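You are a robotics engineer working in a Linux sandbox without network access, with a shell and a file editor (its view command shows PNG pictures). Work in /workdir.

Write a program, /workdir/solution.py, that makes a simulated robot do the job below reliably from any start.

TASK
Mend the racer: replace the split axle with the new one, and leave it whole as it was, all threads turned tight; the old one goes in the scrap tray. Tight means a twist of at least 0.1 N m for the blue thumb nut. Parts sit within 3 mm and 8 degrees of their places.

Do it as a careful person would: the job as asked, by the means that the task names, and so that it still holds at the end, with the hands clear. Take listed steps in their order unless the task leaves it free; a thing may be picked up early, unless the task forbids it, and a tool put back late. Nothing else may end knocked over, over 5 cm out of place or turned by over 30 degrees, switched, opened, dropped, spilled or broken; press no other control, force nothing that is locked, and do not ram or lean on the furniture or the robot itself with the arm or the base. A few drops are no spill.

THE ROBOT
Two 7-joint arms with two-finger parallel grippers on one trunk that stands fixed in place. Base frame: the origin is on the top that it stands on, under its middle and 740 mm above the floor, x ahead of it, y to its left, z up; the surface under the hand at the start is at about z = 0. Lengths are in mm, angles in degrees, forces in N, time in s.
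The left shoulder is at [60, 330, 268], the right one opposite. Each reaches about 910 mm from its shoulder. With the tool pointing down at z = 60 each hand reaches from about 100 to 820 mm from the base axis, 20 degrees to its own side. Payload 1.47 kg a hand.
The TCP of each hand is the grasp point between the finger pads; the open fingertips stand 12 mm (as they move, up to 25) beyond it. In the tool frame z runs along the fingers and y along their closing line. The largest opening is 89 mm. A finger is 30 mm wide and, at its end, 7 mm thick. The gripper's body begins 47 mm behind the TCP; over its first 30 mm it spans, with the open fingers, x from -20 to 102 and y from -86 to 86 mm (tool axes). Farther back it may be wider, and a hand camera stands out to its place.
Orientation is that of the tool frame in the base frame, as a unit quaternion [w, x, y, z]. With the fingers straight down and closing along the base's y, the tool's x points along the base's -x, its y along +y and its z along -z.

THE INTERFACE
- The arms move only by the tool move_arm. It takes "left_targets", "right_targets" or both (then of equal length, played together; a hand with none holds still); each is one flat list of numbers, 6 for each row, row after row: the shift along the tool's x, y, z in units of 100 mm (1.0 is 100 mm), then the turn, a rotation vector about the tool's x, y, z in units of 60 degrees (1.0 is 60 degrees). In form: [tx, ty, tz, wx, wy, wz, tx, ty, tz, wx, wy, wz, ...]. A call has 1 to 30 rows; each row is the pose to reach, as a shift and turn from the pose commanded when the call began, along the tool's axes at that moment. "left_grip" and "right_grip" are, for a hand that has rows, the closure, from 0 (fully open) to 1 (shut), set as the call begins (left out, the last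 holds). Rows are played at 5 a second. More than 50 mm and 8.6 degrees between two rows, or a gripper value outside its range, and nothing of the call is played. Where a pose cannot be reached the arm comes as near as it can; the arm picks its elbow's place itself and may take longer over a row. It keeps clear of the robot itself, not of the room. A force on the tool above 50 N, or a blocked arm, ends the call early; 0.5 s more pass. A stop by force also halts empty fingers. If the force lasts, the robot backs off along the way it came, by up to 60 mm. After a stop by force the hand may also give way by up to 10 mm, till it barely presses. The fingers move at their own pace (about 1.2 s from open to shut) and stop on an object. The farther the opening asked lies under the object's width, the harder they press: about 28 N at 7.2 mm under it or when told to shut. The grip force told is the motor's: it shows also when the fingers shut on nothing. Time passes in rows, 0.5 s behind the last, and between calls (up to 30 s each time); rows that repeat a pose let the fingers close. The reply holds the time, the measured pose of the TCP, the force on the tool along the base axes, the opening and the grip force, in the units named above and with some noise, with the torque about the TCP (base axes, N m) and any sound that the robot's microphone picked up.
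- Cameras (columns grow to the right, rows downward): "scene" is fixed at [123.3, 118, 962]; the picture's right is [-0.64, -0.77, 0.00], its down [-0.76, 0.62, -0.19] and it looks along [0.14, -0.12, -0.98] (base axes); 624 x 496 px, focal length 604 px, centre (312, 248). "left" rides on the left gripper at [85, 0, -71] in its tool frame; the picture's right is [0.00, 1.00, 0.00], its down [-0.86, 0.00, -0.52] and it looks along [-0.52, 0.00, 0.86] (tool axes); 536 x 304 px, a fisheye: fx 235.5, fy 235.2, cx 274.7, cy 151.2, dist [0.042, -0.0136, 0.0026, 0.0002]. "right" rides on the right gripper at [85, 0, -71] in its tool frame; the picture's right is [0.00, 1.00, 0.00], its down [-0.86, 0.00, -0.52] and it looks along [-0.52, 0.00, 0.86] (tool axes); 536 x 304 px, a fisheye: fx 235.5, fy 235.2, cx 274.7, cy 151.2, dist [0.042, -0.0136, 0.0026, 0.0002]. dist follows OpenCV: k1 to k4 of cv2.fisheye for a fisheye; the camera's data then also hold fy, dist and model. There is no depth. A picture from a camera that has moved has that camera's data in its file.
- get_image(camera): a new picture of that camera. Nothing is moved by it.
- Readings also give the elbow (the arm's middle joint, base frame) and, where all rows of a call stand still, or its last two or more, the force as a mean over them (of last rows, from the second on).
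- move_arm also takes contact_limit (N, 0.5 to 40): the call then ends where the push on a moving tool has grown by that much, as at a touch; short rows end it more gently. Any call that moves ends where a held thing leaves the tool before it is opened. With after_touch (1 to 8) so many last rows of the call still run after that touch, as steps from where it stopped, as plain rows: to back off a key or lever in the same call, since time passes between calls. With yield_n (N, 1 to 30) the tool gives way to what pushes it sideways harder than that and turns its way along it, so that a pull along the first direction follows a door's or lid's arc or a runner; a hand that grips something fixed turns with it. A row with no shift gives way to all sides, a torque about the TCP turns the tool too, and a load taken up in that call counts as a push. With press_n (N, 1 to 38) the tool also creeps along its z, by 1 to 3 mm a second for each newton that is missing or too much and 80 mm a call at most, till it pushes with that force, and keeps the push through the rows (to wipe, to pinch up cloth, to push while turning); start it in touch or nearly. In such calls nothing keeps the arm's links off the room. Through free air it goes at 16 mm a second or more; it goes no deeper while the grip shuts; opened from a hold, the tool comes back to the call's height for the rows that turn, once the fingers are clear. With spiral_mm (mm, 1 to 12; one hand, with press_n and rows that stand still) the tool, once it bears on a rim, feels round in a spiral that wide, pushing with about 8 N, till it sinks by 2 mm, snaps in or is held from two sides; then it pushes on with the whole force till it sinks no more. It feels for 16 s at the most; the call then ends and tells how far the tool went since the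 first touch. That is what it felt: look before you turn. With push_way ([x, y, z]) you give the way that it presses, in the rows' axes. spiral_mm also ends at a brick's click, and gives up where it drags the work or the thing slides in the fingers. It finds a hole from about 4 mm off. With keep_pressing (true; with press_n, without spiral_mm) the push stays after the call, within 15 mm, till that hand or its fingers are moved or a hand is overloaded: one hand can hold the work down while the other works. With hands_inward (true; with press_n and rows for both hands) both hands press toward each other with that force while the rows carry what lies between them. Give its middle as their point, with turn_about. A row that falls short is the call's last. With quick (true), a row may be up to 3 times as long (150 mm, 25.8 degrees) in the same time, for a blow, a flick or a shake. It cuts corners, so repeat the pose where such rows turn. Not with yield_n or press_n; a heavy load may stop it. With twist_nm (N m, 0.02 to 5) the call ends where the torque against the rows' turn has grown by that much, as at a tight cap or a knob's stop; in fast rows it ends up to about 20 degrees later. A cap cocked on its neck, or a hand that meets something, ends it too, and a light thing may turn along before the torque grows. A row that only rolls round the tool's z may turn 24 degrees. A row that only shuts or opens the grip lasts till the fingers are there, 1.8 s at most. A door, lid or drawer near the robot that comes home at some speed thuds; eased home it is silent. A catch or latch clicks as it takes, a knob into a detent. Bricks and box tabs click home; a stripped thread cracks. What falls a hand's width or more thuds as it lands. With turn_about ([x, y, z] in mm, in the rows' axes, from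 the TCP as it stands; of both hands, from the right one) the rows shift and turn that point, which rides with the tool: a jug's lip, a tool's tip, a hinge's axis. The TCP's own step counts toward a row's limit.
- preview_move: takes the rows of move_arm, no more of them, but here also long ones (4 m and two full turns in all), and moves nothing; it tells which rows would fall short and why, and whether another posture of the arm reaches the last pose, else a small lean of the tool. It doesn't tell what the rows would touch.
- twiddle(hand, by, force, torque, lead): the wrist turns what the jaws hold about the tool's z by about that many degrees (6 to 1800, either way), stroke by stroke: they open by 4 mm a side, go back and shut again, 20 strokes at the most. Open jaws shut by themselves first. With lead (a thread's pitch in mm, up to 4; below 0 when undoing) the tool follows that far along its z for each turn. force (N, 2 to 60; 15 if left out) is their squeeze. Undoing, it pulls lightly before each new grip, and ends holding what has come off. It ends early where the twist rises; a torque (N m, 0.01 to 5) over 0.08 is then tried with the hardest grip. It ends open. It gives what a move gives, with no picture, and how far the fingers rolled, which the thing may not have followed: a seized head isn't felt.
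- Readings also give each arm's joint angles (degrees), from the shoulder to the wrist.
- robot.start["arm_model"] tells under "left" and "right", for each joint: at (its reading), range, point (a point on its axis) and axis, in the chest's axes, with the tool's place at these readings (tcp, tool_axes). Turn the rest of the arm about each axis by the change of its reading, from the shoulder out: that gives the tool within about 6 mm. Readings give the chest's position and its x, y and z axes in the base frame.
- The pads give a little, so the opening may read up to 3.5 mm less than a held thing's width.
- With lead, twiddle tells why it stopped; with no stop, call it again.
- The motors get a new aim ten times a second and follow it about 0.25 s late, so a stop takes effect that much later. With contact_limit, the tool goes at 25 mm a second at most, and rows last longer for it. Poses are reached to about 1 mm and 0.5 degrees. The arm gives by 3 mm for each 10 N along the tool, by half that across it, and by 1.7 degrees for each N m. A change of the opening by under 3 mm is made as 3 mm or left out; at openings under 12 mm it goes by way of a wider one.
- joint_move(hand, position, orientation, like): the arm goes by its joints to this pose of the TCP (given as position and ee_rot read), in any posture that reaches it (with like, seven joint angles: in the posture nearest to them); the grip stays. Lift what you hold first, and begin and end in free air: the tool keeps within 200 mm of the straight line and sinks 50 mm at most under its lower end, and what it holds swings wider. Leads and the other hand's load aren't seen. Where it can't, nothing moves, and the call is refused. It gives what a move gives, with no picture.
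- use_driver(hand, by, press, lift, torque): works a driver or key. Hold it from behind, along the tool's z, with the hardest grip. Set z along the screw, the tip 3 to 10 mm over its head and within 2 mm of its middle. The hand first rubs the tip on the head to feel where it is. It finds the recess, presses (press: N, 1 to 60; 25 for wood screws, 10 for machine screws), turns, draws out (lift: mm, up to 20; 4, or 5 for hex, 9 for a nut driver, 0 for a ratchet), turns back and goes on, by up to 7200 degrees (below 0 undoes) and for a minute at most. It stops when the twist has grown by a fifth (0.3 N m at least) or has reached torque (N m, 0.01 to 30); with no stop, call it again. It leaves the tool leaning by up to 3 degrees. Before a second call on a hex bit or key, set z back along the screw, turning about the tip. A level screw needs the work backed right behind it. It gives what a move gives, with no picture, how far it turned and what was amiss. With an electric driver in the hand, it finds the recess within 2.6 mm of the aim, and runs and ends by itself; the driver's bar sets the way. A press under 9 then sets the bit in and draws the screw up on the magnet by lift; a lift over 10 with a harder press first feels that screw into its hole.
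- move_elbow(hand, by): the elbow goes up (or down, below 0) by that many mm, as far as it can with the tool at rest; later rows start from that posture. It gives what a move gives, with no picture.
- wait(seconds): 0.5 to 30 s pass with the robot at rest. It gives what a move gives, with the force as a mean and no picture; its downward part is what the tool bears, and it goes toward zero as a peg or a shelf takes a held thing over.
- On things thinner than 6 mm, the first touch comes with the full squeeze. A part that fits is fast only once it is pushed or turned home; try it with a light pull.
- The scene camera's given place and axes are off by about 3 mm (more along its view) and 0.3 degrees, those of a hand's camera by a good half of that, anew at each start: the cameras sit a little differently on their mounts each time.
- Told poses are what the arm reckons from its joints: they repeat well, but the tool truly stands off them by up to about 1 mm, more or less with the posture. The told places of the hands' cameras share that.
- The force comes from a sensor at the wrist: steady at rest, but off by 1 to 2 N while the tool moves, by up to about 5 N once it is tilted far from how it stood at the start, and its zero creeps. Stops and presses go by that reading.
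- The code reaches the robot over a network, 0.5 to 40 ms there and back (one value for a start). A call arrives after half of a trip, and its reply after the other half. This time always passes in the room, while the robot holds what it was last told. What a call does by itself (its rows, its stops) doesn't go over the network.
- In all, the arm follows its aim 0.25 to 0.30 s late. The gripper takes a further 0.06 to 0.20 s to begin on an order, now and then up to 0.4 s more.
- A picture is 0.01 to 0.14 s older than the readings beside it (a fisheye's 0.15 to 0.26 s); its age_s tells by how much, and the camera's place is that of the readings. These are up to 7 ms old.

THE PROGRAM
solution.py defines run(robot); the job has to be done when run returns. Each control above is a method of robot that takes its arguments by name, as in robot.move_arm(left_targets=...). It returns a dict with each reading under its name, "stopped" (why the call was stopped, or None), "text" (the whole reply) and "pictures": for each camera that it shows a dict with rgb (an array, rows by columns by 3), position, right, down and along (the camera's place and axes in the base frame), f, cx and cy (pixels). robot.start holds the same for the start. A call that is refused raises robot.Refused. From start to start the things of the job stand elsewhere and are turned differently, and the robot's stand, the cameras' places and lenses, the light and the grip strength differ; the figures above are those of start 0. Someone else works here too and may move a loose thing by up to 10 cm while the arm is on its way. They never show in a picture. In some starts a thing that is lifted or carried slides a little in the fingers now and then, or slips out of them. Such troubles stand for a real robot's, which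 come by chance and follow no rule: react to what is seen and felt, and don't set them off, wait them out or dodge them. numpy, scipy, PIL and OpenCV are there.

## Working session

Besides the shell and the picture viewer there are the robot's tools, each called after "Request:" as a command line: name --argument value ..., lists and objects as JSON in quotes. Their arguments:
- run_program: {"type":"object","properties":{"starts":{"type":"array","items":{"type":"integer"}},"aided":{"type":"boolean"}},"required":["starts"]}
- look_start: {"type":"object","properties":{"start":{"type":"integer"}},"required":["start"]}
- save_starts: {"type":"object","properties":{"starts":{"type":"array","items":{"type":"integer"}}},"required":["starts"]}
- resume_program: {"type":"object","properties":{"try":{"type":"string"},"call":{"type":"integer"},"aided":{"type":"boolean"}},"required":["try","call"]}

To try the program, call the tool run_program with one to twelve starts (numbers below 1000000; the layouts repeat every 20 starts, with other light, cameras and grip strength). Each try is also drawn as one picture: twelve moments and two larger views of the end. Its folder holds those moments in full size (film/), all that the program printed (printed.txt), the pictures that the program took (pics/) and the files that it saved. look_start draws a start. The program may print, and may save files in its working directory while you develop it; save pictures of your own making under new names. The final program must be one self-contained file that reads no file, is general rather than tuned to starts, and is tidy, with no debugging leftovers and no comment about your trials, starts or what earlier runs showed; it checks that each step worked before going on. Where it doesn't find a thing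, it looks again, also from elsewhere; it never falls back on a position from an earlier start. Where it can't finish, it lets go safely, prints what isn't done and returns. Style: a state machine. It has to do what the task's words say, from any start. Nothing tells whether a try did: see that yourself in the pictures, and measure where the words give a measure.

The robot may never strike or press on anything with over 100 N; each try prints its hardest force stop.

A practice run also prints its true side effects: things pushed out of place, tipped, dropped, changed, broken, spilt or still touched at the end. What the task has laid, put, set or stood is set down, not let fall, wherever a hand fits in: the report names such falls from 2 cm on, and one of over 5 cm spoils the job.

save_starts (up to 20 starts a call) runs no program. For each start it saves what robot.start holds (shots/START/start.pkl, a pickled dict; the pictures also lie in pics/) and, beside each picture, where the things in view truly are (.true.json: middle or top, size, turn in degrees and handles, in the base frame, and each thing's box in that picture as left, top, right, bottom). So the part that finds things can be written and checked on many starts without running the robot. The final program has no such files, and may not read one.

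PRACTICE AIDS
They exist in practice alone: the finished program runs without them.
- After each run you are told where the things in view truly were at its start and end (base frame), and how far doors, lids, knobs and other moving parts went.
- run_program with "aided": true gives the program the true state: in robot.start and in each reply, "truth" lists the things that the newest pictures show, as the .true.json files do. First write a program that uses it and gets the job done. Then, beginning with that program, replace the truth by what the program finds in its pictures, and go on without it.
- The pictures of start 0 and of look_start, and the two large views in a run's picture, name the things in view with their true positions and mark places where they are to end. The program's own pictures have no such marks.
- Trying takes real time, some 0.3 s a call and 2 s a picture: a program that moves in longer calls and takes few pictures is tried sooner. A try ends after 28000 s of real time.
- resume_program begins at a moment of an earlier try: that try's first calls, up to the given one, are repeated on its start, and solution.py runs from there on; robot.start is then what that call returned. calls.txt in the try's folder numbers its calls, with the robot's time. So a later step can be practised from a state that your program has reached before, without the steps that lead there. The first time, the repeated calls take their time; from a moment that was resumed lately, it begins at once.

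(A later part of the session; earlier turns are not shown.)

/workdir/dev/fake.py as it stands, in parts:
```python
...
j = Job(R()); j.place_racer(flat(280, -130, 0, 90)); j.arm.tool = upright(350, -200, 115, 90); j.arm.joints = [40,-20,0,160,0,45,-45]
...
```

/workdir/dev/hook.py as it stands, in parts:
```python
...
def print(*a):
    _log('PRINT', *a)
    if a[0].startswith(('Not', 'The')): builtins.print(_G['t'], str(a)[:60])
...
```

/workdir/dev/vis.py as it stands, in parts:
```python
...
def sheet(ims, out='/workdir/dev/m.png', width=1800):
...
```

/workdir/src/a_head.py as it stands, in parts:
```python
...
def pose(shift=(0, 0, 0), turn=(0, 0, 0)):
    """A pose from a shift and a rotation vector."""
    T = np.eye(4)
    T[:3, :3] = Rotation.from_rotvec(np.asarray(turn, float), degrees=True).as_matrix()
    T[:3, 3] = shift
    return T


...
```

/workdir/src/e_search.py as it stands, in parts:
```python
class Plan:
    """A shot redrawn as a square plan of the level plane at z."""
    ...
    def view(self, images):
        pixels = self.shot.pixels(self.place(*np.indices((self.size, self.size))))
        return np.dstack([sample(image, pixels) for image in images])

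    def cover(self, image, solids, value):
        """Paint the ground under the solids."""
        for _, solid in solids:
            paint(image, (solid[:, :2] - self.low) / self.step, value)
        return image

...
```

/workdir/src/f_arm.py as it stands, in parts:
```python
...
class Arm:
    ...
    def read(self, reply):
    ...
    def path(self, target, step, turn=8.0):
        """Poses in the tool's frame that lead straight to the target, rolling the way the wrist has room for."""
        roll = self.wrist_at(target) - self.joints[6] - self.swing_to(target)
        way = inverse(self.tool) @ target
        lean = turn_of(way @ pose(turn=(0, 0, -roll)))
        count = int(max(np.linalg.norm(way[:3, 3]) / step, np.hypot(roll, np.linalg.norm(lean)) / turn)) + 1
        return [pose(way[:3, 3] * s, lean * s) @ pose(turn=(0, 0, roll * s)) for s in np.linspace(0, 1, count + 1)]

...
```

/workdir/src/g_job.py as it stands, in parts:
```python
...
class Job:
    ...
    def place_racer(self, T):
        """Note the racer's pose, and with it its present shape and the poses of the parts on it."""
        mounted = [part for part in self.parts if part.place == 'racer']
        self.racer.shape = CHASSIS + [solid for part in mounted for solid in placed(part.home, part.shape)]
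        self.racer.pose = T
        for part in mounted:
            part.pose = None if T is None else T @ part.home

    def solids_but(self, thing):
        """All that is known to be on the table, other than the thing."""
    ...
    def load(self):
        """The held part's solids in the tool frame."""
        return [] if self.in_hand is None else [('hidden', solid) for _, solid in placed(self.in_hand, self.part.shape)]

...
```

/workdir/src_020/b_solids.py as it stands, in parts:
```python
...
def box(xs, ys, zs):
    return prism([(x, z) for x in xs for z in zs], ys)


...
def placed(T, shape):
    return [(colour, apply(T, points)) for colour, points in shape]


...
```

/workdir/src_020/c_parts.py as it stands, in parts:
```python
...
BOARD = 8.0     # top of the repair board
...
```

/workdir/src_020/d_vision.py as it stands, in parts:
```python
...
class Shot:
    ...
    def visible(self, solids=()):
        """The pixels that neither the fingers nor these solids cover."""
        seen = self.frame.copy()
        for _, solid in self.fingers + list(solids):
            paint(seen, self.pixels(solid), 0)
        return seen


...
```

```bash
cd /workdir && python dev/lg.py 028_start50 296 402 body j | cut -c1-250
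```

```text
#177 296.8 20 [-0.2,-0.2,19,0.1,0.1,-0.1] {c3} -> [340.4,-256.9,37] F[-1.2,-0.1,0.6] Mz 0.01 o56 J[34,-10,-21,165,-9,24,-70] ["stopped in row 6 : touch
#178 298.2 1 [0,0,0,0,0,0] {g0.24} -> [340.4,-256.9,37] F[-0.72,0.02,0.02] Mz 0 o67.2 J[34,-10,-21,165,-9,24,-70]
#179 299.2 2 [0,0,-30,0,0,0]  -> [339.9,-256.9,67.5] F[-0.5,-0.3,-0.3] Mz -0.02 o67.2 J[32,-18,-20,165,-11,32,-69]
preview 1 every row is in reach
preview 1 every row is in reach
EASY [340,-257,32] lean 0 z[0,0,-1] w56.2 room 6.5 wrist -69
#182 300.3 2 [0,0.1,-47.5,0,0,0]  -> [340.2,-257.1,114.7] F[-0.5,-0.5,0] Mz -0.01 o67.2 J[31,-27,-18,162,-12,44,-68]
#183 301.4 3 [0.2,0.2,-0.3,0.2,0,0] {g0} -> [340.4,-257,114.6] F[-0.58,-0.43,-0.14] Mz -0.01 o88.8 J[31,-26,-18,161,-11,45,-68]
#184 SHOT 18 body(230,-67,54)y-89t0
STATE inspect wing board 301.4 # 184
#185 305.1 14 [174,-107.4,-0.3,-0.4,-0.1,-90] {g0} -> [229.5,-85.2,115.7] F[-0.59,-0.04,-0.45] Mz 0 o88.8 J[67,-25,-13,160,-8,44,-120]
#186 SHOT 19 body(230,-67,54)y-89t0
#187 308.5 14 [0.2,-35.1,0.5,0.3,-0.3,89.9] {g0} -> [230.3,-120.8,115.6] F[-0.26,-0.03,-0.69] Mz -0.01 o88.8 J[48,-31,3,165,2,46,-42]
#188 SHOT 20 body(230,-67,54)y-89t0
fit racer [19,20] at [228.9,-80.2,0,0,0,91] moved [0.1,0.3,0,0,0,-0.2] agree 0.90
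fit body [19,20] at [229,-85.3,45.6,0.2,-0.4,91] moved [-0.1,0,-0.4,-0.1,-0.3,0] agree 0.91
STATE choose wing board 308.5 # 188
STATE grasp body board 308.5 # 188
#189 310.6 1 [0,0,0,0,0,0] {g0.2} -> [230.3,-120.8,115.5] F[-0.25,0.02,-0.76] Mz -0.02 o70.8 J[48,-31,3,165,2,46,-42]
#190 312 4 [35.5,-0.4,21.8,0.1,0.1,0.5]  -> [229.1,-84.4,93.6] F[-0.5,0.09,-0.17] Mz -0.02 o70.8 J[50,-20,6,162,4,38,-38]
#191 313.9 7 [-0.9,-0.1,32,0,0,-0.2] {c5} -> [228.8,-85.4,61.8] F[-0.6,-0.2,-0.5] Mz 0 o70.8 J[49,-14,7,163,3,30,-38]
#192 315.3 1 [0,0,0,0,0,0] {g0.51} -> [228.8,-85.3,61.9] F[-0.6,-0.33,-0.19] Mz -0.01 o54 J[49,-14,7,163,3,30,-38]
STATE lift body board 315.3 # 192
#193 316.9 5 [0,0,-6,0,0,0]  -> [228.5,-85.8,66.9] F[-1.05,0.02,-0.77] Mz -0.02 o54 J[49,-15,7,163,3,32,-38]
STATE lay_aside body board 316.9 # 193
preview 2 every row is in reach
preview 2 every row is in reach
EASY [328,-83,32] lean 0 z[0,0,-1] w53.8 room 10 wrist -51
#196 318.3 3 [0,0,-38.1,0,0,0]  -> [229.3,-86,105.4] F[-0.6,0,-1.2] Mz -0.01 o54 J[49,-22,6,161,4,41,-38]
#197 319.7 7 [1.4,98.6,0.4,0,0,-0.2]  -> [295.6,-83.7,104.7] F[-0.5,-0.6,-0.3] Mz -0.01 o44 J[45,-13,2,153,1,40,-46] ['stopped in row 5 : the held thing left the tool
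PRINT lay_aside: the arm was stopped on its way
STATE recover body board 319.7 # 197
#198 321.2 wait 0  {'seconds': 1} -> [295.6,-83.7,104.7] F[-0.65,-0.49,-0.35] Mz -0.01 o44 J[45,-13,2,153,1,40,-46]
#199 322.4 1 [0,0,0,0,0,0] {g0.28} -> [295.6,-83.7,104.6] F[-0.65,-0.51,-0.35] Mz -0.01 o64 J[45,-13,2,153,1,40,-46]
#200 323.4 2 [0,0,-30,0,0,0]  -> [295.8,-83.8,135] F[-0.2,-0.1,-0.4] Mz -0.01 o64 J[45,-17,2,151,1,46,-46]
#201 324.3 2 [0.1,0,-40,0,0,0]  -> [295.2,-83.8,174.1] F[-0.7,-0.2,-0.2] Mz 0 o64 J[44,-21,2,147,1,54,-46]
#202 326.1 6 [0,-0.4,-155.9,0,0,0]  -> [295.8,-84.2,330.4] F[-1,0,-0.2] Mz -0.01 o64 J[44,-27,2,126,1,81,-46]
#203 328.4 joint 0  {'hand': 'right','position': [295.8,-84.2,330.4],'orientation': [3.749399456654644e-33,6.123233995736766e-17,1,6.123233995736766e-17],'like': [55,-25,-25,145,-10,60,-90]} -> [296,-84.1,330.3] F[-0.6,-0.3,-0.5] 
#204 330.4 7 [0.8,19,120.3,0,0,12.4] {g0} -> [295.1,-65.1,210.4] F[-0.73,-0.39,-0.59] Mz -0.01 o88.8 J[68,-22,-18,141,-8,61,-112]
#205 SHOT 21 body(324,-70,23)y-82t143
#206 334.2 16 [0,0.1,0.4,-0.2,0.2,109.9] {g0} -> [295.2,-65.1,209.9] F[-0.61,-0.78,-0.71] Mz -0.01 o88.8 J[51,-21,-2,141,-1,60,-9]
#207 SHOT 22 body(324,-70,23)y-82t143
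#208 338 16 [0,-0.1,-0.1,-0.1,0.1,110.1] {g0} -> [294.9,-65.2,209.7] F[-0.36,-0.46,-0.42] Mz -0.01 o88.8 J[34,-22,14,141,6,60,96]
#209 SHOT 23 body(324,-70,23)y-82t143
HUNT body [21,22,23] [323.4,-70.4,21.4] h99 t144 agree 0.96 true [([324,-70,23],-82,143)]
#210 344.7 6 [21.6,-19.3,94.7,0,0,18.2] {g0} -> [323.2,-70.6,114.9] F[-0.41,-0.31,-0.68] Mz 0 o88.8 J[28,-9,17,147,4,42,113]
#211 SHOT 24 body(324,-70,23)y-82t143
#212 348.6 16 [-0.1,-0.2,-0.1,0,-0.4,-110.3] {g0} -> [323.7,-70.3,115.3] F[-0.54,-0.68,-0.69] Mz -0.01 o88.8 J[36,-9,8,147,2,42,3]
#213 SHOT 25 body(324,-70,23)y-82t143
#214 352.4 16 [-0.3,-0.1,0.3,0.1,-0.2,-109.8] {g0} -> [323.5,-70.3,115.1] F[-0.54,-0.6,-0.32] Mz -0.01 o88.8 J[44,-8,0,147,0,42,-105]
#215 SHOT 26 body(324,-70,23)y-82t143
HUNT body [24,25,26] [323.2,-70.7,21.5] h98 t144 agree 0.96 true [([324,-70,23],-82,143)]
STATE inspect body board 352.4 # 215
#216 359.1 6 [73.9,-60.8,0.4,0,-0.2,-31.5] {g0} -> [229.4,-85.5,114.9] F[-0.99,-0.74,-0.73] Mz 0 o88.8 J[56,-24,-1,161,0,43,-125]
#217 SHOT 27 body(324,-70,23)y-82t143
#218 362.5 14 [0.5,-34.7,-0.2,0.4,0,90.1] {g0} -> [229.1,-120.2,115.1] F[-0.85,-0.08,-0.82] Mz -0.01 o88.8 J[39,-32,14,165,10,46,-47]
#219 SHOT 28 body(324,-70,23)y-82t143
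fit racer [27,28] at [228.9,-80.4,0,0,0,90.9] moved [-0.1,0,0,0,0,-0.2] agree 0.91
STATE choose body board 362.5 # 219
STATE grasp body board 362.5 # 219
#220 364.4 4 [0,-0.3,-94.9,0,0,0]  -> [229.2,-119.8,210.5] F[-1,-0.7,-0.5] Mz -0.01 o88.8 J[38,-41,11,154,8,67,-47]
#221 367 10 [47.6,94.8,0.3,-0.1,0,-56] {g0} -> [323.7,-70.7,208.7] F[-0.67,-0.73,-0.88] Mz 0 o88.8 J[46,-18,-1,138,0,60,-102]
#222 SHOT 29 body(324,-70,23)y-82t143
#223 370.8 16 [0.4,-0.2,-1.3,-0.4,0,110.1] {g0} -> [322.7,-69.9,210] F[-0.62,-0.81,-0.99] Mz -0.01 o88.8 J[30,-19,14,138,5,60,4]
#224 SHOT 30 body(324,-70,23)y-82t143
#225 374.6 16 [0,1,0,0,-0.2,110] {g0} -> [323.9,-71.1,210.6] F[-0.84,-0.68,-0.88] Mz -0.01 o88.8 J[12,-21,30,138,12,61,108]
#226 SHOT 31 body(324,-70,23)y-82t143
HUNT body [29,30,31] [323.4,-70.5,21.2] h99 t144 agree 0.96 true [([324,-70,23],-82,143)]
#227 381.3 6 [-1.1,0.6,95.6,-0.1,-0.2,1.8] {g0} -> [322.3,-70,115.1] F[-0.35,-0.28,-1.27] Mz 0 o88.8 J[11,-10,34,147,9,42,113]
#228 SHOT 32 body(324,-70,23)y-82t143
#229 385.2 16 [0.7,-0.9,0.1,0.3,0.1,-109.8] {g0} -> [323.6,-70.5,114.9] F[-0.36,-0.31,-0.7] Mz -0.01 o88.8 J[22,-10,23,147,6,42,5]
#230 SHOT 33 body(324,-70,23)y-82t143
#231 389 16 [-0.2,-0.2,-0.1,0.2,-0.3,-110] {g0} -> [323.9,-70.7,115] F[-0.23,-0.27,-0.89] Mz -0.02 o88.8 J[32,-9,12,147,3,42,-103]
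#232 SHOT 34 body(324,-70,23)y-82t143
HUNT body [32,33,34] [323.1,-70.5,21.9] h98 t144 agree 0.97 true [([324,-70,23],-82,143)]
preview 3 every row is in reach
preview 3 every row is in reach
EASY [302,-57,49] lean 54 z[0.8,0.12,-0.59] w18 room 0 wrist -53
#235 395.6 1 [0,0,0,0,0,0] {g0.61} -> [323.9,-70.7,115] F[-0.17,-0.26,-0.88] Mz -0.02 o35.1 J[32,-9,12,147,3,42,-103]
#236 398.5 9 [43.9,-19,-1.9,-50.8,-21.7,42.7]  -> [276.5,-61.3,116.3] F[-1.2,-0.1,-0.6] Mz -0.03 o35.1 J[30,-24,42,167,-84,32,49]
#237 399.9 4 [0.5,-38.4,28.8,0.3,0.1,0.2]  -> [277.1,-59.9,68.3] F[-0.9,-0.31,-0.91] Mz 0.03 o35.1 J[24,-6,48,164,-99,43,66]
#238 401.1 7 [-1.1,-0.1,31.8,0,-0.2,-0.1] {c5} -> [282.4,-59,64.6] F[-1.5,-0.1,-0.5] Mz -0.02 o35.1 J[24,-4,48,163,-101,44,67] ["stopped in row 3 : touch
PRINT grasp: the fingers met something on their way to the body
STATE recover body board 401.1 # 238
```

```bash
cd /workdir && python dev/lg.py 028_start43 425 554 split,tray m | cut -c1-220 | grep -v "^preview" | head -90
```

```text
#273 SHOT 38 split(281,11,26)y120t144 tray(345,105,23)y-90t0
HUNT split axle [36,37,38] [280.5,10.5,25.5] h-60 t71 agree 0.94 true [([281,11,26],120,144)]
fit axle [36,37,38] at [280.5,10.5,25.8,0,0,-60.6] moved [0,0,0,0,0,0] agree 0.94
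EASY [243,-10,61] lean 53 z[0.69,0.39,-0.61] w35.6 room 6 wrist -149
STATE lift split axle tray 444.7 # 286
STATE scrap split axle tray 446.5 # 287
#290 SHOT 39 split(336,104,83)y57t112 tray(345,105,23)y-90t0
EASY [337,105,95] lean 25 z[0.42,0,-0.91] w35.6 room 10 wrist -118
#297 461.1 21 [8.5,-0.4,18.4,0.3,0,-0.3] {c3} -> [336.8,104.3,82.4] F[-0.2,0,-0.6] Mz 0.01 o25.8 ['stopped in row 21 : the held thing left the tool
PRINT scrap: the split axle did not come to rest where it should
STATE recover split axle tray 461.1 # 297
#305 SHOT 40 split(359,105,30)y90t144 tray(369,105,23)y-90t0
#307 SHOT 41 split(359,105,30)y90t144 tray(369,105,23)y-90t0
#309 SHOT 42 split(359,105,30)y90t144 tray(369,105,23)y-90t0
HUNT split axle [40,41,42] [358.9,104.5,28.9] h91 t50 agree 0.91 true [([359,105,30],90,144)]
#311 SHOT 43 split(359,105,30)y90t144 tray(369,105,23)y-90t0
#313 SHOT 44 split(359,105,30)y90t144 tray(369,105,23)y-90t0
#315 SHOT 45 split(359,105,30)y90t144 tray(369,105,23)y-90t0
HUNT split axle [43,44,45] [358.9,104.5,29.4] h90 t41 agree 0.89 true [([359,105,30],90,144)]
STATE inspect split axle tray 489.4 # 315
#317 SHOT 46 split(359,105,30)y90t144 tray(369,105,23)y-90t0
#319 SHOT 47 split(359,105,30)y90t144 tray(369,105,23)y-90t0
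fit racer [46,47] at [279.8,-130.2,0,0,0,90.8] moved [0.4,-0.1,0,0,0,0] agree 0.94
STATE choose split axle tray 497.3 # 319
STATE grasp split axle tray 497.3 # 319
#322 SHOT 48 split(359,105,30)y90t144 tray(369,105,23)y-90t0
#324 SHOT 49 split(359,105,30)y90t144 tray(369,105,23)y-90t0
#326 SHOT 50 split(359,105,30)y90t144 tray(369,105,23)y-90t0
HUNT split axle [48,49,50] [358.7,104.3,28.1] h91 t46 agree 0.93 true [([359,105,30],90,144)]
#328 SHOT 51 split(359,105,30)y90t144 tray(369,105,23)y-90t0
#330 SHOT 52 split(359,105,30)y90t144 tray(369,105,23)y-90t0
#332 SHOT 53 split(359,105,30)y90t144 tray(369,105,23)y-90t0
HUNT split axle [51,52,53] [358.9,104.4,29.8] h90 t34 agree 0.85 true [([359,105,30],90,144)]
EASY [330,104,47] lean 0 z[-0.01,0,-1] w35.6 room 7.5 wrist -108
STATE lift split axle tray 529.8 # 343
STATE scrap split axle tray 531.4 # 344
#347 SHOT 54 split(375,106,98)y91t144 tray(369,105,23)y-90t0
EASY [317,105,47] lean 0 z[0,0,-1] w35.6 room 10 wrist -106
#352 538.2 5 [-0.6,-0.3,18.2,0.1,-0.2,-0.4] {c4} -> [317.4,104.1,62.5] F[-0.2,-0.1,0.7] Mz -0.01 o33.3 ["stopped in row 5 : touch
PRINT scrap: the split axle did not come to rest where it should
STATE recover split axle tray 538.2 # 352
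STATE lay_aside split axle tray 544.6 # 356
PRINT lay_aside: there is no room for the split axle
STATE recover split axle tray 544.6 # 356
STATE lay_aside split axle tray 547.6 # 359
PRINT lay_aside: there is no room for the split axle
STATE recover split axle tray 547.6 # 359
STATE lay_aside split axle tray 550.6 # 362
PRINT lay_aside: there is no room for the split axle
STATE recover split axle tray 550.6 # 362
STATE lay_aside split axle tray 553.7 # 365
PRINT lay_aside: there is no room for the split axle
STATE give_up split axle tray 553.7 # 365
PRINT Not done: the new axle is not on the racer; the front nut is not on the racer; the rear nut is not on the racer; the wing is not on the racer; the body is not on the racer; the rear nut is not tight; the front nut 
```

```bash
cd /workdir && python dev/lg.py 028_start58 590 745 new,chassis m | cut -c1-200 | grep -v "^preview" | grep -v SHOT | head -50; echo; python dev/lg.py 028_start74 400 1500 nut m | grep -E "STATE (grasp|lay|seat)|EASY|PRINT|stopped" | cut -c1-170 | head -70
```

```text
fit racer [50,51] at [230.1,-80.3,0,0,0,89.3] moved [-0.3,0.1,0,0,0,0] agree 0.88
STATE choose new axle racer 594 # 366
STATE grasp new axle racer 594 # 366
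HUNT new axle [52,53,54] [288.6,-171,24.9] h-116 t61 agree 0.98 true [([289,-171,26],-115,162)]
HUNT new axle [55,56,57] [288.8,-171,25.6] h-116 t46 agree 0.95 true [([289,-171,26],-115,162)]
fit axle [55,56,57] at [288.8,-171,25.8,0,0,-115.7] moved [0,0,0,0,0,0] agree 0.96
EASY [263,-158,43] lean 0 z[0,0,-1] w35.6 room 7 wrist -107
STATE lift new axle racer 640.2 # 395
PRINT lift: the new axle sticks
STATE recover new axle racer 645.6 # 399
HUNT new axle [58,59,60] [288,-172.4,24.9] h-116 t58 agree 0.98 true [([288,-173,26],-114,162)]
HUNT new axle [61,62,63] [288.2,-172.8,25.7] h-114 t68 agree 0.96 true [([288,-173,26],-114,162)]
fit axle [61,62,63] at [288.2,-172.8,25.8,0,0,-114] moved [0,0,0,0,0,0] agree 0.96
STATE inspect new axle racer 683.2 # 420
fit racer [64,65] at [230.6,-77.8,0,0,0,89.2] moved [2.5,-0.5,0,0,0,-0.1] agree 0.95
STATE choose new axle racer 690.8 # 424
STATE grasp new axle racer 690.8 # 424
HUNT new axle [66,67,68] [288,-172.6,25.3] h-114 t41 agree 0.99 true [([288,-173,26],-114,162)]
HUNT new axle [69,70,71] [288.3,-172.8,25.8] h-113 t77 agree 0.95 true [([288,-173,26],-114,162)]
fit axle [69,70,71] at [288.2,-172.8,25.8,0,0,-114] moved [0,0,0,0,0,0] agree 0.94
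EASY [262,-161,43] lean 0 z[0,0,-1] w35.6 room 7.5 wrist 72
STATE lift new axle racer 740.8 # 453
STATE lay_aside new axle racer 742.4 # 454
PRINT lay_aside: there is no room for the new axle
STATE recover new axle racer 742.4 # 454

EASY [419,-151,30] lean 50 z[-0.04,0.77,-0.64] w25.3 room 0 wrist -63
#262 429.9 7 [0.1,0.3,32.2,0.1,0.2,0.1] {c5} -> [420.2,-175.2,50.2] F[-0.5,-0.1,-0.3] Mz -0.08 o42 ["stopped in row 2 : touch
PRINT grasp: the fingers met something on their way to the rear nut
STATE grasp rear nut board 475.8 # 291
EASY [420,-147,31] lean 36 z[0.01,0.59,-0.81] w25.3 room 0 wrist -56
#331 517.1 7 [-0.9,0.3,31.3,-0.2,-0.1,-0.2] {c5} -> [420,-152,37.3] F[-0.2,-0.2,1.1] Mz -0.03 o42 ["stopped in row 7 : touch
PRINT grasp: the fingers met something on their way to the rear nut
STATE grasp rear nut board 561.9 # 360
EASY [418,-151,28] lean 52 z[0.07,0.78,-0.62] w25.3 room 0 wrist -51
#398 603.4 7 [-0.2,-0.2,32.7,-0.3,0.2,0.1] {c5} -> [418,-158.8,34.6] F[-0.5,-0.4,0.2] Mz -0.07 o41.5 ["stopped in row 7 : touch
PRINT grasp: the fingers met something on their way to the rear nut
STATE grasp rear nut board 646.8 # 425
EASY [418,-147,30] lean 37 z[0.07,0.6,-0.8] w25.3 room 0 wrist -49
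#470 688.2 7 [1.1,0,31.5,-0.1,0.1,0] {c5} -> [418.7,-151.7,36] F[-0.1,-1,0.9] Mz -0.02 o42.5 ["stopped in row 7 : touch
PRINT grasp: the fingers met something on their way to the rear nut
STATE grasp rear nut board 732.4 # 497
EASY [418,-151,28] lean 52 z[0.09,0.78,-0.62] w25.3 room 0 wrist -48
#542 774.3 7 [0.3,0.1,32.1,0.1,0,-0.2] {c5} -> [416.2,-159.7,34.6] F[-0.5,-0.1,0.1] Mz -0.1 o41.5 ["stopped in row 7 : touch
PRINT grasp: the fingers met something on their way to the rear nut
STATE grasp rear nut board 819.8 # 569
EASY [419,-142,30] lean 21 z[0.01,0.36,-0.93] w25.3 room 0 wrist -51
#612 864.6 7 [-0.3,-0.2,31.4,-0.2,0.1,0] {c5} -> [419.3,-144.5,36.4] F[-0.5,-0.4,1.3] Mz -0.04 o42 ["stopped in row 7 : touch
PRINT grasp: the fingers met something on their way to the rear nut
STATE grasp rear nut board 910.8 # 639
EASY [418,-147,31] lean 36 z[0.06,0.59,-0.8] w25.3 room 0 wrist -44
#684 955.1 7 [-0.6,0.1,32.1,-0.1,0,-0.1] {c5} -> [417.6,-151.3,36.1] F[-1,-0.8,1.1] Mz -0.07 o42.7 ["stopped in row 7 : touch
PRINT grasp: the fingers met something on their way to the rear nut
STATE grasp rear nut board 1001.1 # 711
EASY [421,-151,28] lean 51 z[-0.05,0.77,-0.63] w25.3 room 0 wrist -53
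#755 1046.3 7 [-0.3,-0.1,31.8,0,0.1,-0.1] {c5} -> [420.8,-157.7,34.6] F[-0.9,-0.3,0.9] Mz -0.09 o42.7 ["stopped in row 7 : touch
PRINT grasp: the fingers met something on their way to the rear nut
STATE grasp rear nut board 1090.7 # 782
EASY [420,-142,30] lean 21 z[0.01,0.36,-0.93] w25.3 room 0 wrist -46
#837 1134.7 7 [0.1,1.1,32.4,0,-0.1,0.1] {c5} -> [420.5,-144.1,35.5] F[-0.9,0.2,1.2] Mz -0.04 o42 ["stopped in row 7 : touch
PRINT grasp: the fingers met something on their way to the rear nut
STATE grasp rear nut board 1179.1 # 864
EASY [418,-147,31] lean 37 z[0.05,0.6,-0.8] w25.3 room 0 wrist -42
#919 1223.8 7 [-0.3,0.8,32.1,-0.1,-0.1,0] {c5} -> [418.5,-150.3,36.1] F[-0.7,0.6,1.1] Mz -0.14 o42 ["stopped in row 7 : touch
PRINT grasp: the fingers met something on their way to the rear nut
STATE grasp rear nut board 1268.5 # 946
EASY [418,-151,28] lean 52 z[0.07,0.79,-0.61] w25.3 room 0 wrist -39
#1001 1313.8 7 [0.3,-1.2,32.1,0,0,0.1] {c5} -> [417.7,-157.7,34.3] F[-0.8,0.7,0.6] Mz -0.19 o41.5 ["stopped in row 7 : touch
PRINT grasp: the fingers met something on their way to the rear nut
STATE grasp rear nut board 1360.2 # 1030
EASY [419,-137,33] lean 6 z[0,0.11,-0.99] w25.3 room 0 wrist -35
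STATE lay_aside rear nut board 1411.9 # 1093
EASY [360,-320,41] lean 25 z[0.2,-0.37,-0.91] w25.3 room 3.2 wrist -102
#1104 1427.6 20 [8.6,-0.7,17.3,-0.1,0.3,0.3] {c3} -> [361,-320.2,42.8] F[-0.7,0.4,0.7] Mz 0.04 o24.7 ["stopped in row 8 : touch
STATE grasp rear nut board 1492.7 # 1135
```

```bash
cd /workdir && python dev/lg.py 028_start74 1740 1905 wing m | grep -v "^preview" | cut -c1-190 | head -80
```

```text
STATE seat body racer 1740.3 # 1330
#1334 SHOT 231 wing(342,-235,16)y-92t0
fit held [231] at [230.6,-85.7,84.3,1.2,-1.2,89.6] moved [-0.2,0,-0.3,-0.1,-0.4,0] agree 0.95
fit held [231] at [230.6,-85.7,84.3,1.2,-1.2,89.6] moved [-0.2,0,-0.3,-0.1,-0.4,0] agree 0.95
#1337 1754.9 20 [0,-0.1,19.6,0.2,0,0.1] {c3} -> [230.1,-84.9,62.6] F[-0.9,1,0.6] Mz -0.02 o54 ["stopped in row 16 : touch
STATE inspect body racer 1757.2 # 1339
#1342 SHOT 232 wing(342,-235,16)y-92t0
#1344 SHOT 233 wing(342,-235,16)y-92t0
fit racer [232,233] at [230.2,-80,0,0,0,89.5] moved [-0.4,0.2,0,0,0,-0.3] agree 0.89
STATE choose body racer 1764.7 # 1344
STATE grasp wing racer 1764.7 # 1344
EASY [342,-256,32] lean 0 z[0,0,-1] w56.2 room 2.2 wrist -78
#1348 SHOT 234 wing(342,-235,16)y-92t0
fit wing [234] at [342.1,-256.8,15.9,0,0,88.3] moved [-0.3,-0.5,0,0,0,0.2] agree 0.98
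fit wing [234] at [349.1,-248.2,15.9,0,0,-161.1] moved [-7.3,-8.5,0,0,0,20.8] agree 0.20
fit wing [234] at [342.1,-256.9,15.5,0,0,88.3] moved [-0.2,0,-0.4,0,0,0] agree 0.98
EASY [342,-257,32] lean 0 z[0,0,-1] w56.2 room 1.9 wrist -69
PRINT grasp: the fingers missed the wing
STATE recover wing racer 1774.8 # 1355
EASY [342,-257,32] lean 0 z[0,0,-1] w56.2 room 1.9 wrist -48
#1366 SHOT 235 wing(354,-157,16)y-91t0
fit wing [235] at [342.1,-256.8,15.9,0,0,88.3] moved [0,0,0,0,0,0] agree 0.00
fit wing [235] at [342.1,-256.8,15.9,0,0,178.3] moved [0,0,0,0,0,0] agree 0.00
fit wing [235] at [342.1,-256.8,15.9,0,0,88.3] moved [0,0,0,0,0,0] agree 0.00
#1369 SHOT 236 wing(354,-157,16)y-91t0
#1371 SHOT 237 wing(354,-157,16)y-91t0
#1373 SHOT 238 wing(354,-157,16)y-91t0
HUNT wing [236,237,238] [354.5,-156.1,14.7] h89 t2 agree 0.93 true [([354,-157,16],-91,0)]
#1380 SHOT 239 wing(354,-157,16)y-91t0
#1383 SHOT 240 wing(354,-157,16)y-91t0
#1386 SHOT 241 wing(354,-157,16)y-91t0
HUNT wing [239,240,241] [354.7,-156.5,15.6] h89 t1 agree 0.97 true [([354,-157,16],-91,0)]
fit wing [239,240,241] at [354.2,-178.2,15.9,0,0,88.5] moved [0,0,0,0,0,-0.1] agree 0.97
STATE inspect wing racer 1827.3 # 1386
#1388 SHOT 242 wing(354,-157,16)y-91t0
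#1390 SHOT 243 wing(354,-157,16)y-91t0
fit racer [242,243] at [230.4,-80.1,0,0,0,89.5] moved [0,-0.1,0,0,0,0] agree 0.90
STATE choose wing racer 1835.6 # 1390
STATE grasp wing racer 1835.6 # 1390
#1393 SHOT 244 wing(354,-157,16)y-91t0
#1395 SHOT 245 wing(354,-157,16)y-91t0
#1397 SHOT 246 wing(354,-157,16)y-91t0
HUNT wing [244,245,246] [354.3,-156.3,13.9] h89 t1 agree 0.96 true [([354,-157,16],-91,0)]
#1404 SHOT 247 wing(354,-157,16)y-91t0
#1407 SHOT 248 wing(354,-157,16)y-91t0
#1410 SHOT 249 wing(354,-157,16)y-91t0
HUNT wing [247,248,249] [354.7,-156.6,15.5] h88 t0 agree 0.96 true [([354,-157,16],-91,0)]
fit wing [247,248,249] at [354.1,-178.3,15.9,0,0,88.4] moved [0,0,0,0,0,0] agree 0.96
EASY [355,-156,29] lean 0 z[0,0,-1] w68.6 room 7.5 wrist -143
STATE lift wing racer 1892.2 # 1427
STATE lay_aside wing racer 1893.9 # 1428
EASY [348,-156,29] lean 0 z[0,0,-1] w68.6 room 10 wrist -148
#1435 1901 19 [-0.1,0.4,18.4,0,0,0] {c3} -> [348,-156.1,29] F[-1,0.4,0.4] Mz -0.01 o69.1 ["stopped in row 10 : touch
EASY [348,-143,35] lean 0 z[0,0,-1] w23.6 room 6.2 wrist -53
```

```bash
cd /workdir && ls runs/028_start58/*.pkl | grep job | tail -3; ls runs/028_start43/*.pkl | grep job | tail -2; python - <<'P'
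import json, glob
import numpy as np
for s in range(20):
    for f in glob.glob(f'/workdir/shots/{s}/pics/*scene*.true.json'):
        T = json.load(open(f)); T = T if isinstance(T, list) else T.get('things', T)
        ch = [t for t in T if 'chassis' in t['name']][0]
        for t in T:
            if 'leaflet' in t['name']: print(s, (np.array(t['centre']) - ch['centre']).round(), {k: v for k, v in t.items() if k in ('size', 'yaw', 'tilt')})
            if 'board' in t['name'] and s < 2: print(t)
P
```

```text
runs/028_start58/job362.pkl
runs/028_start58/job420.pkl
runs/028_start58/job90.pkl
runs/028_start43/job315.pkl
runs/028_start43/job36.pkl
0 [321. -69.  89.] {'size': [420.0, 193.0, 265.0], 'yaw': -95.0, 'tilt': 0}
{'name': 'racer repair kit board', 'centre': [325.0, -30.0, 14.0], 'size': [640.0, 260.0, 27.0], 'yaw': -90.0, 'tilt': 0, 'foot_top_z': [0.0, 27.0], 'box': [104, 30, 501, 395]}
1 [318. -14.  89.] {'size': [420.0, 193.0, 265.0], 'yaw': -93.0, 'tilt': 0}
{'name': 'racer repair kit board', 'centre': [275.0, -80.0, 14.0], 'size': [640.0, 260.0, 27.0], 'yaw': -90.0, 'tilt': 0, 'foot_top_z': [0.0, 27.0], 'box': [113, 166, 546, 329]}
2 [325. -18.  89.] {'size': [420.0, 193.0, 265.0], 'yaw': -87.0, 'tilt': 0}
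3 [304.  55.  89.] {'size': [420.0, 193.0, 265.0], 'yaw': -89.0, 'tilt': 0}
4 [310.  18.  89.] {'size': [420.0, 193.0, 265.0], 'yaw': -84.0, 'tilt': 0}
5 [323. -52.  89.] {'size': [420.0, 193.0, 265.0], 'yaw': -90.0, 'tilt': 0}
6 [322.  60.  89.] {'size': [420.0, 193.0, 265.0], 'yaw': -87.0, 'tilt': 0}
7 [316.  38.  89.] {'size': [420.0, 193.0, 265.0], 'yaw': -86.0, 'tilt': 0}
8 [303.  24.  89.] {'size': [420.0, 193.0, 265.0], 'yaw': -88.0, 'tilt': 0}Traceback (most recent call last):
  File "<stdin>", line 6, in <module>
IndexError: list index out of range
```

```bash
cd /workdir && cat > dev/bare.py <<'P'
exec(open('/workdir/dev/fake.py').read().split("def test")[0])
import sys, pickle; sys.path.insert(0, '/workdir/dev')
import vis
ims = []
for run, job in (('028_start58', 420), ('028_start43', 315)):
    d = pickle.load(open(f'/workdir/runs/{run}/job{job}.pkl', 'rb'))
    shots = [vis.load(f'/workdir/runs/{run}/s{n:03d}.pkl') for n in d['wide']]
    for p in j.parts + [j.tray]: p.pose, p.place = d['things'][p.name]
    j.place_racer(d['things']['racer'][0])
    plan = Plan(None, j.racer.pose[:3, 3], 400, BOARD, 1.0)
    bare = np.zeros((plan.size, plan.size), np.uint8)
    for plan.shot in shots: bare[plan.view([plan.shot.maps['board'] * plan.shot.visible()])[..., 0] > 0.5] = 1
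    plan.shot = shots[-1]; rgb = plan.view([shots[-1].rgb[..., k].copy() for k in range(3)]).clip(0, 255).astype(np.uint8)
    im = np.dstack([bare * 200] * 3).astype(np.uint8)
    red = plan.cover(np.zeros_like(bare), j.solids_but(None), 1); im[red > 0] = (255, 0, 0)
    b = plan.cover(np.zeros_like(bare), placed(j.racer.pose, [('h', box((-320, 320), (-175, 85), (0, 8)))]), 1)
    for i in (im, rgb): cv2.drawContours(i, cv2.findContours(b, cv2.RETR_LIST, cv2.CHAIN_APPROX_NONE)[0], -1, (0, 255, 0), 1)
    ims += [rgb[:, 200:650], im[:, 200:650]]
vis.sheet(ims, width=1900)
P
python dev/bare.py
```

```text
(no output)
```

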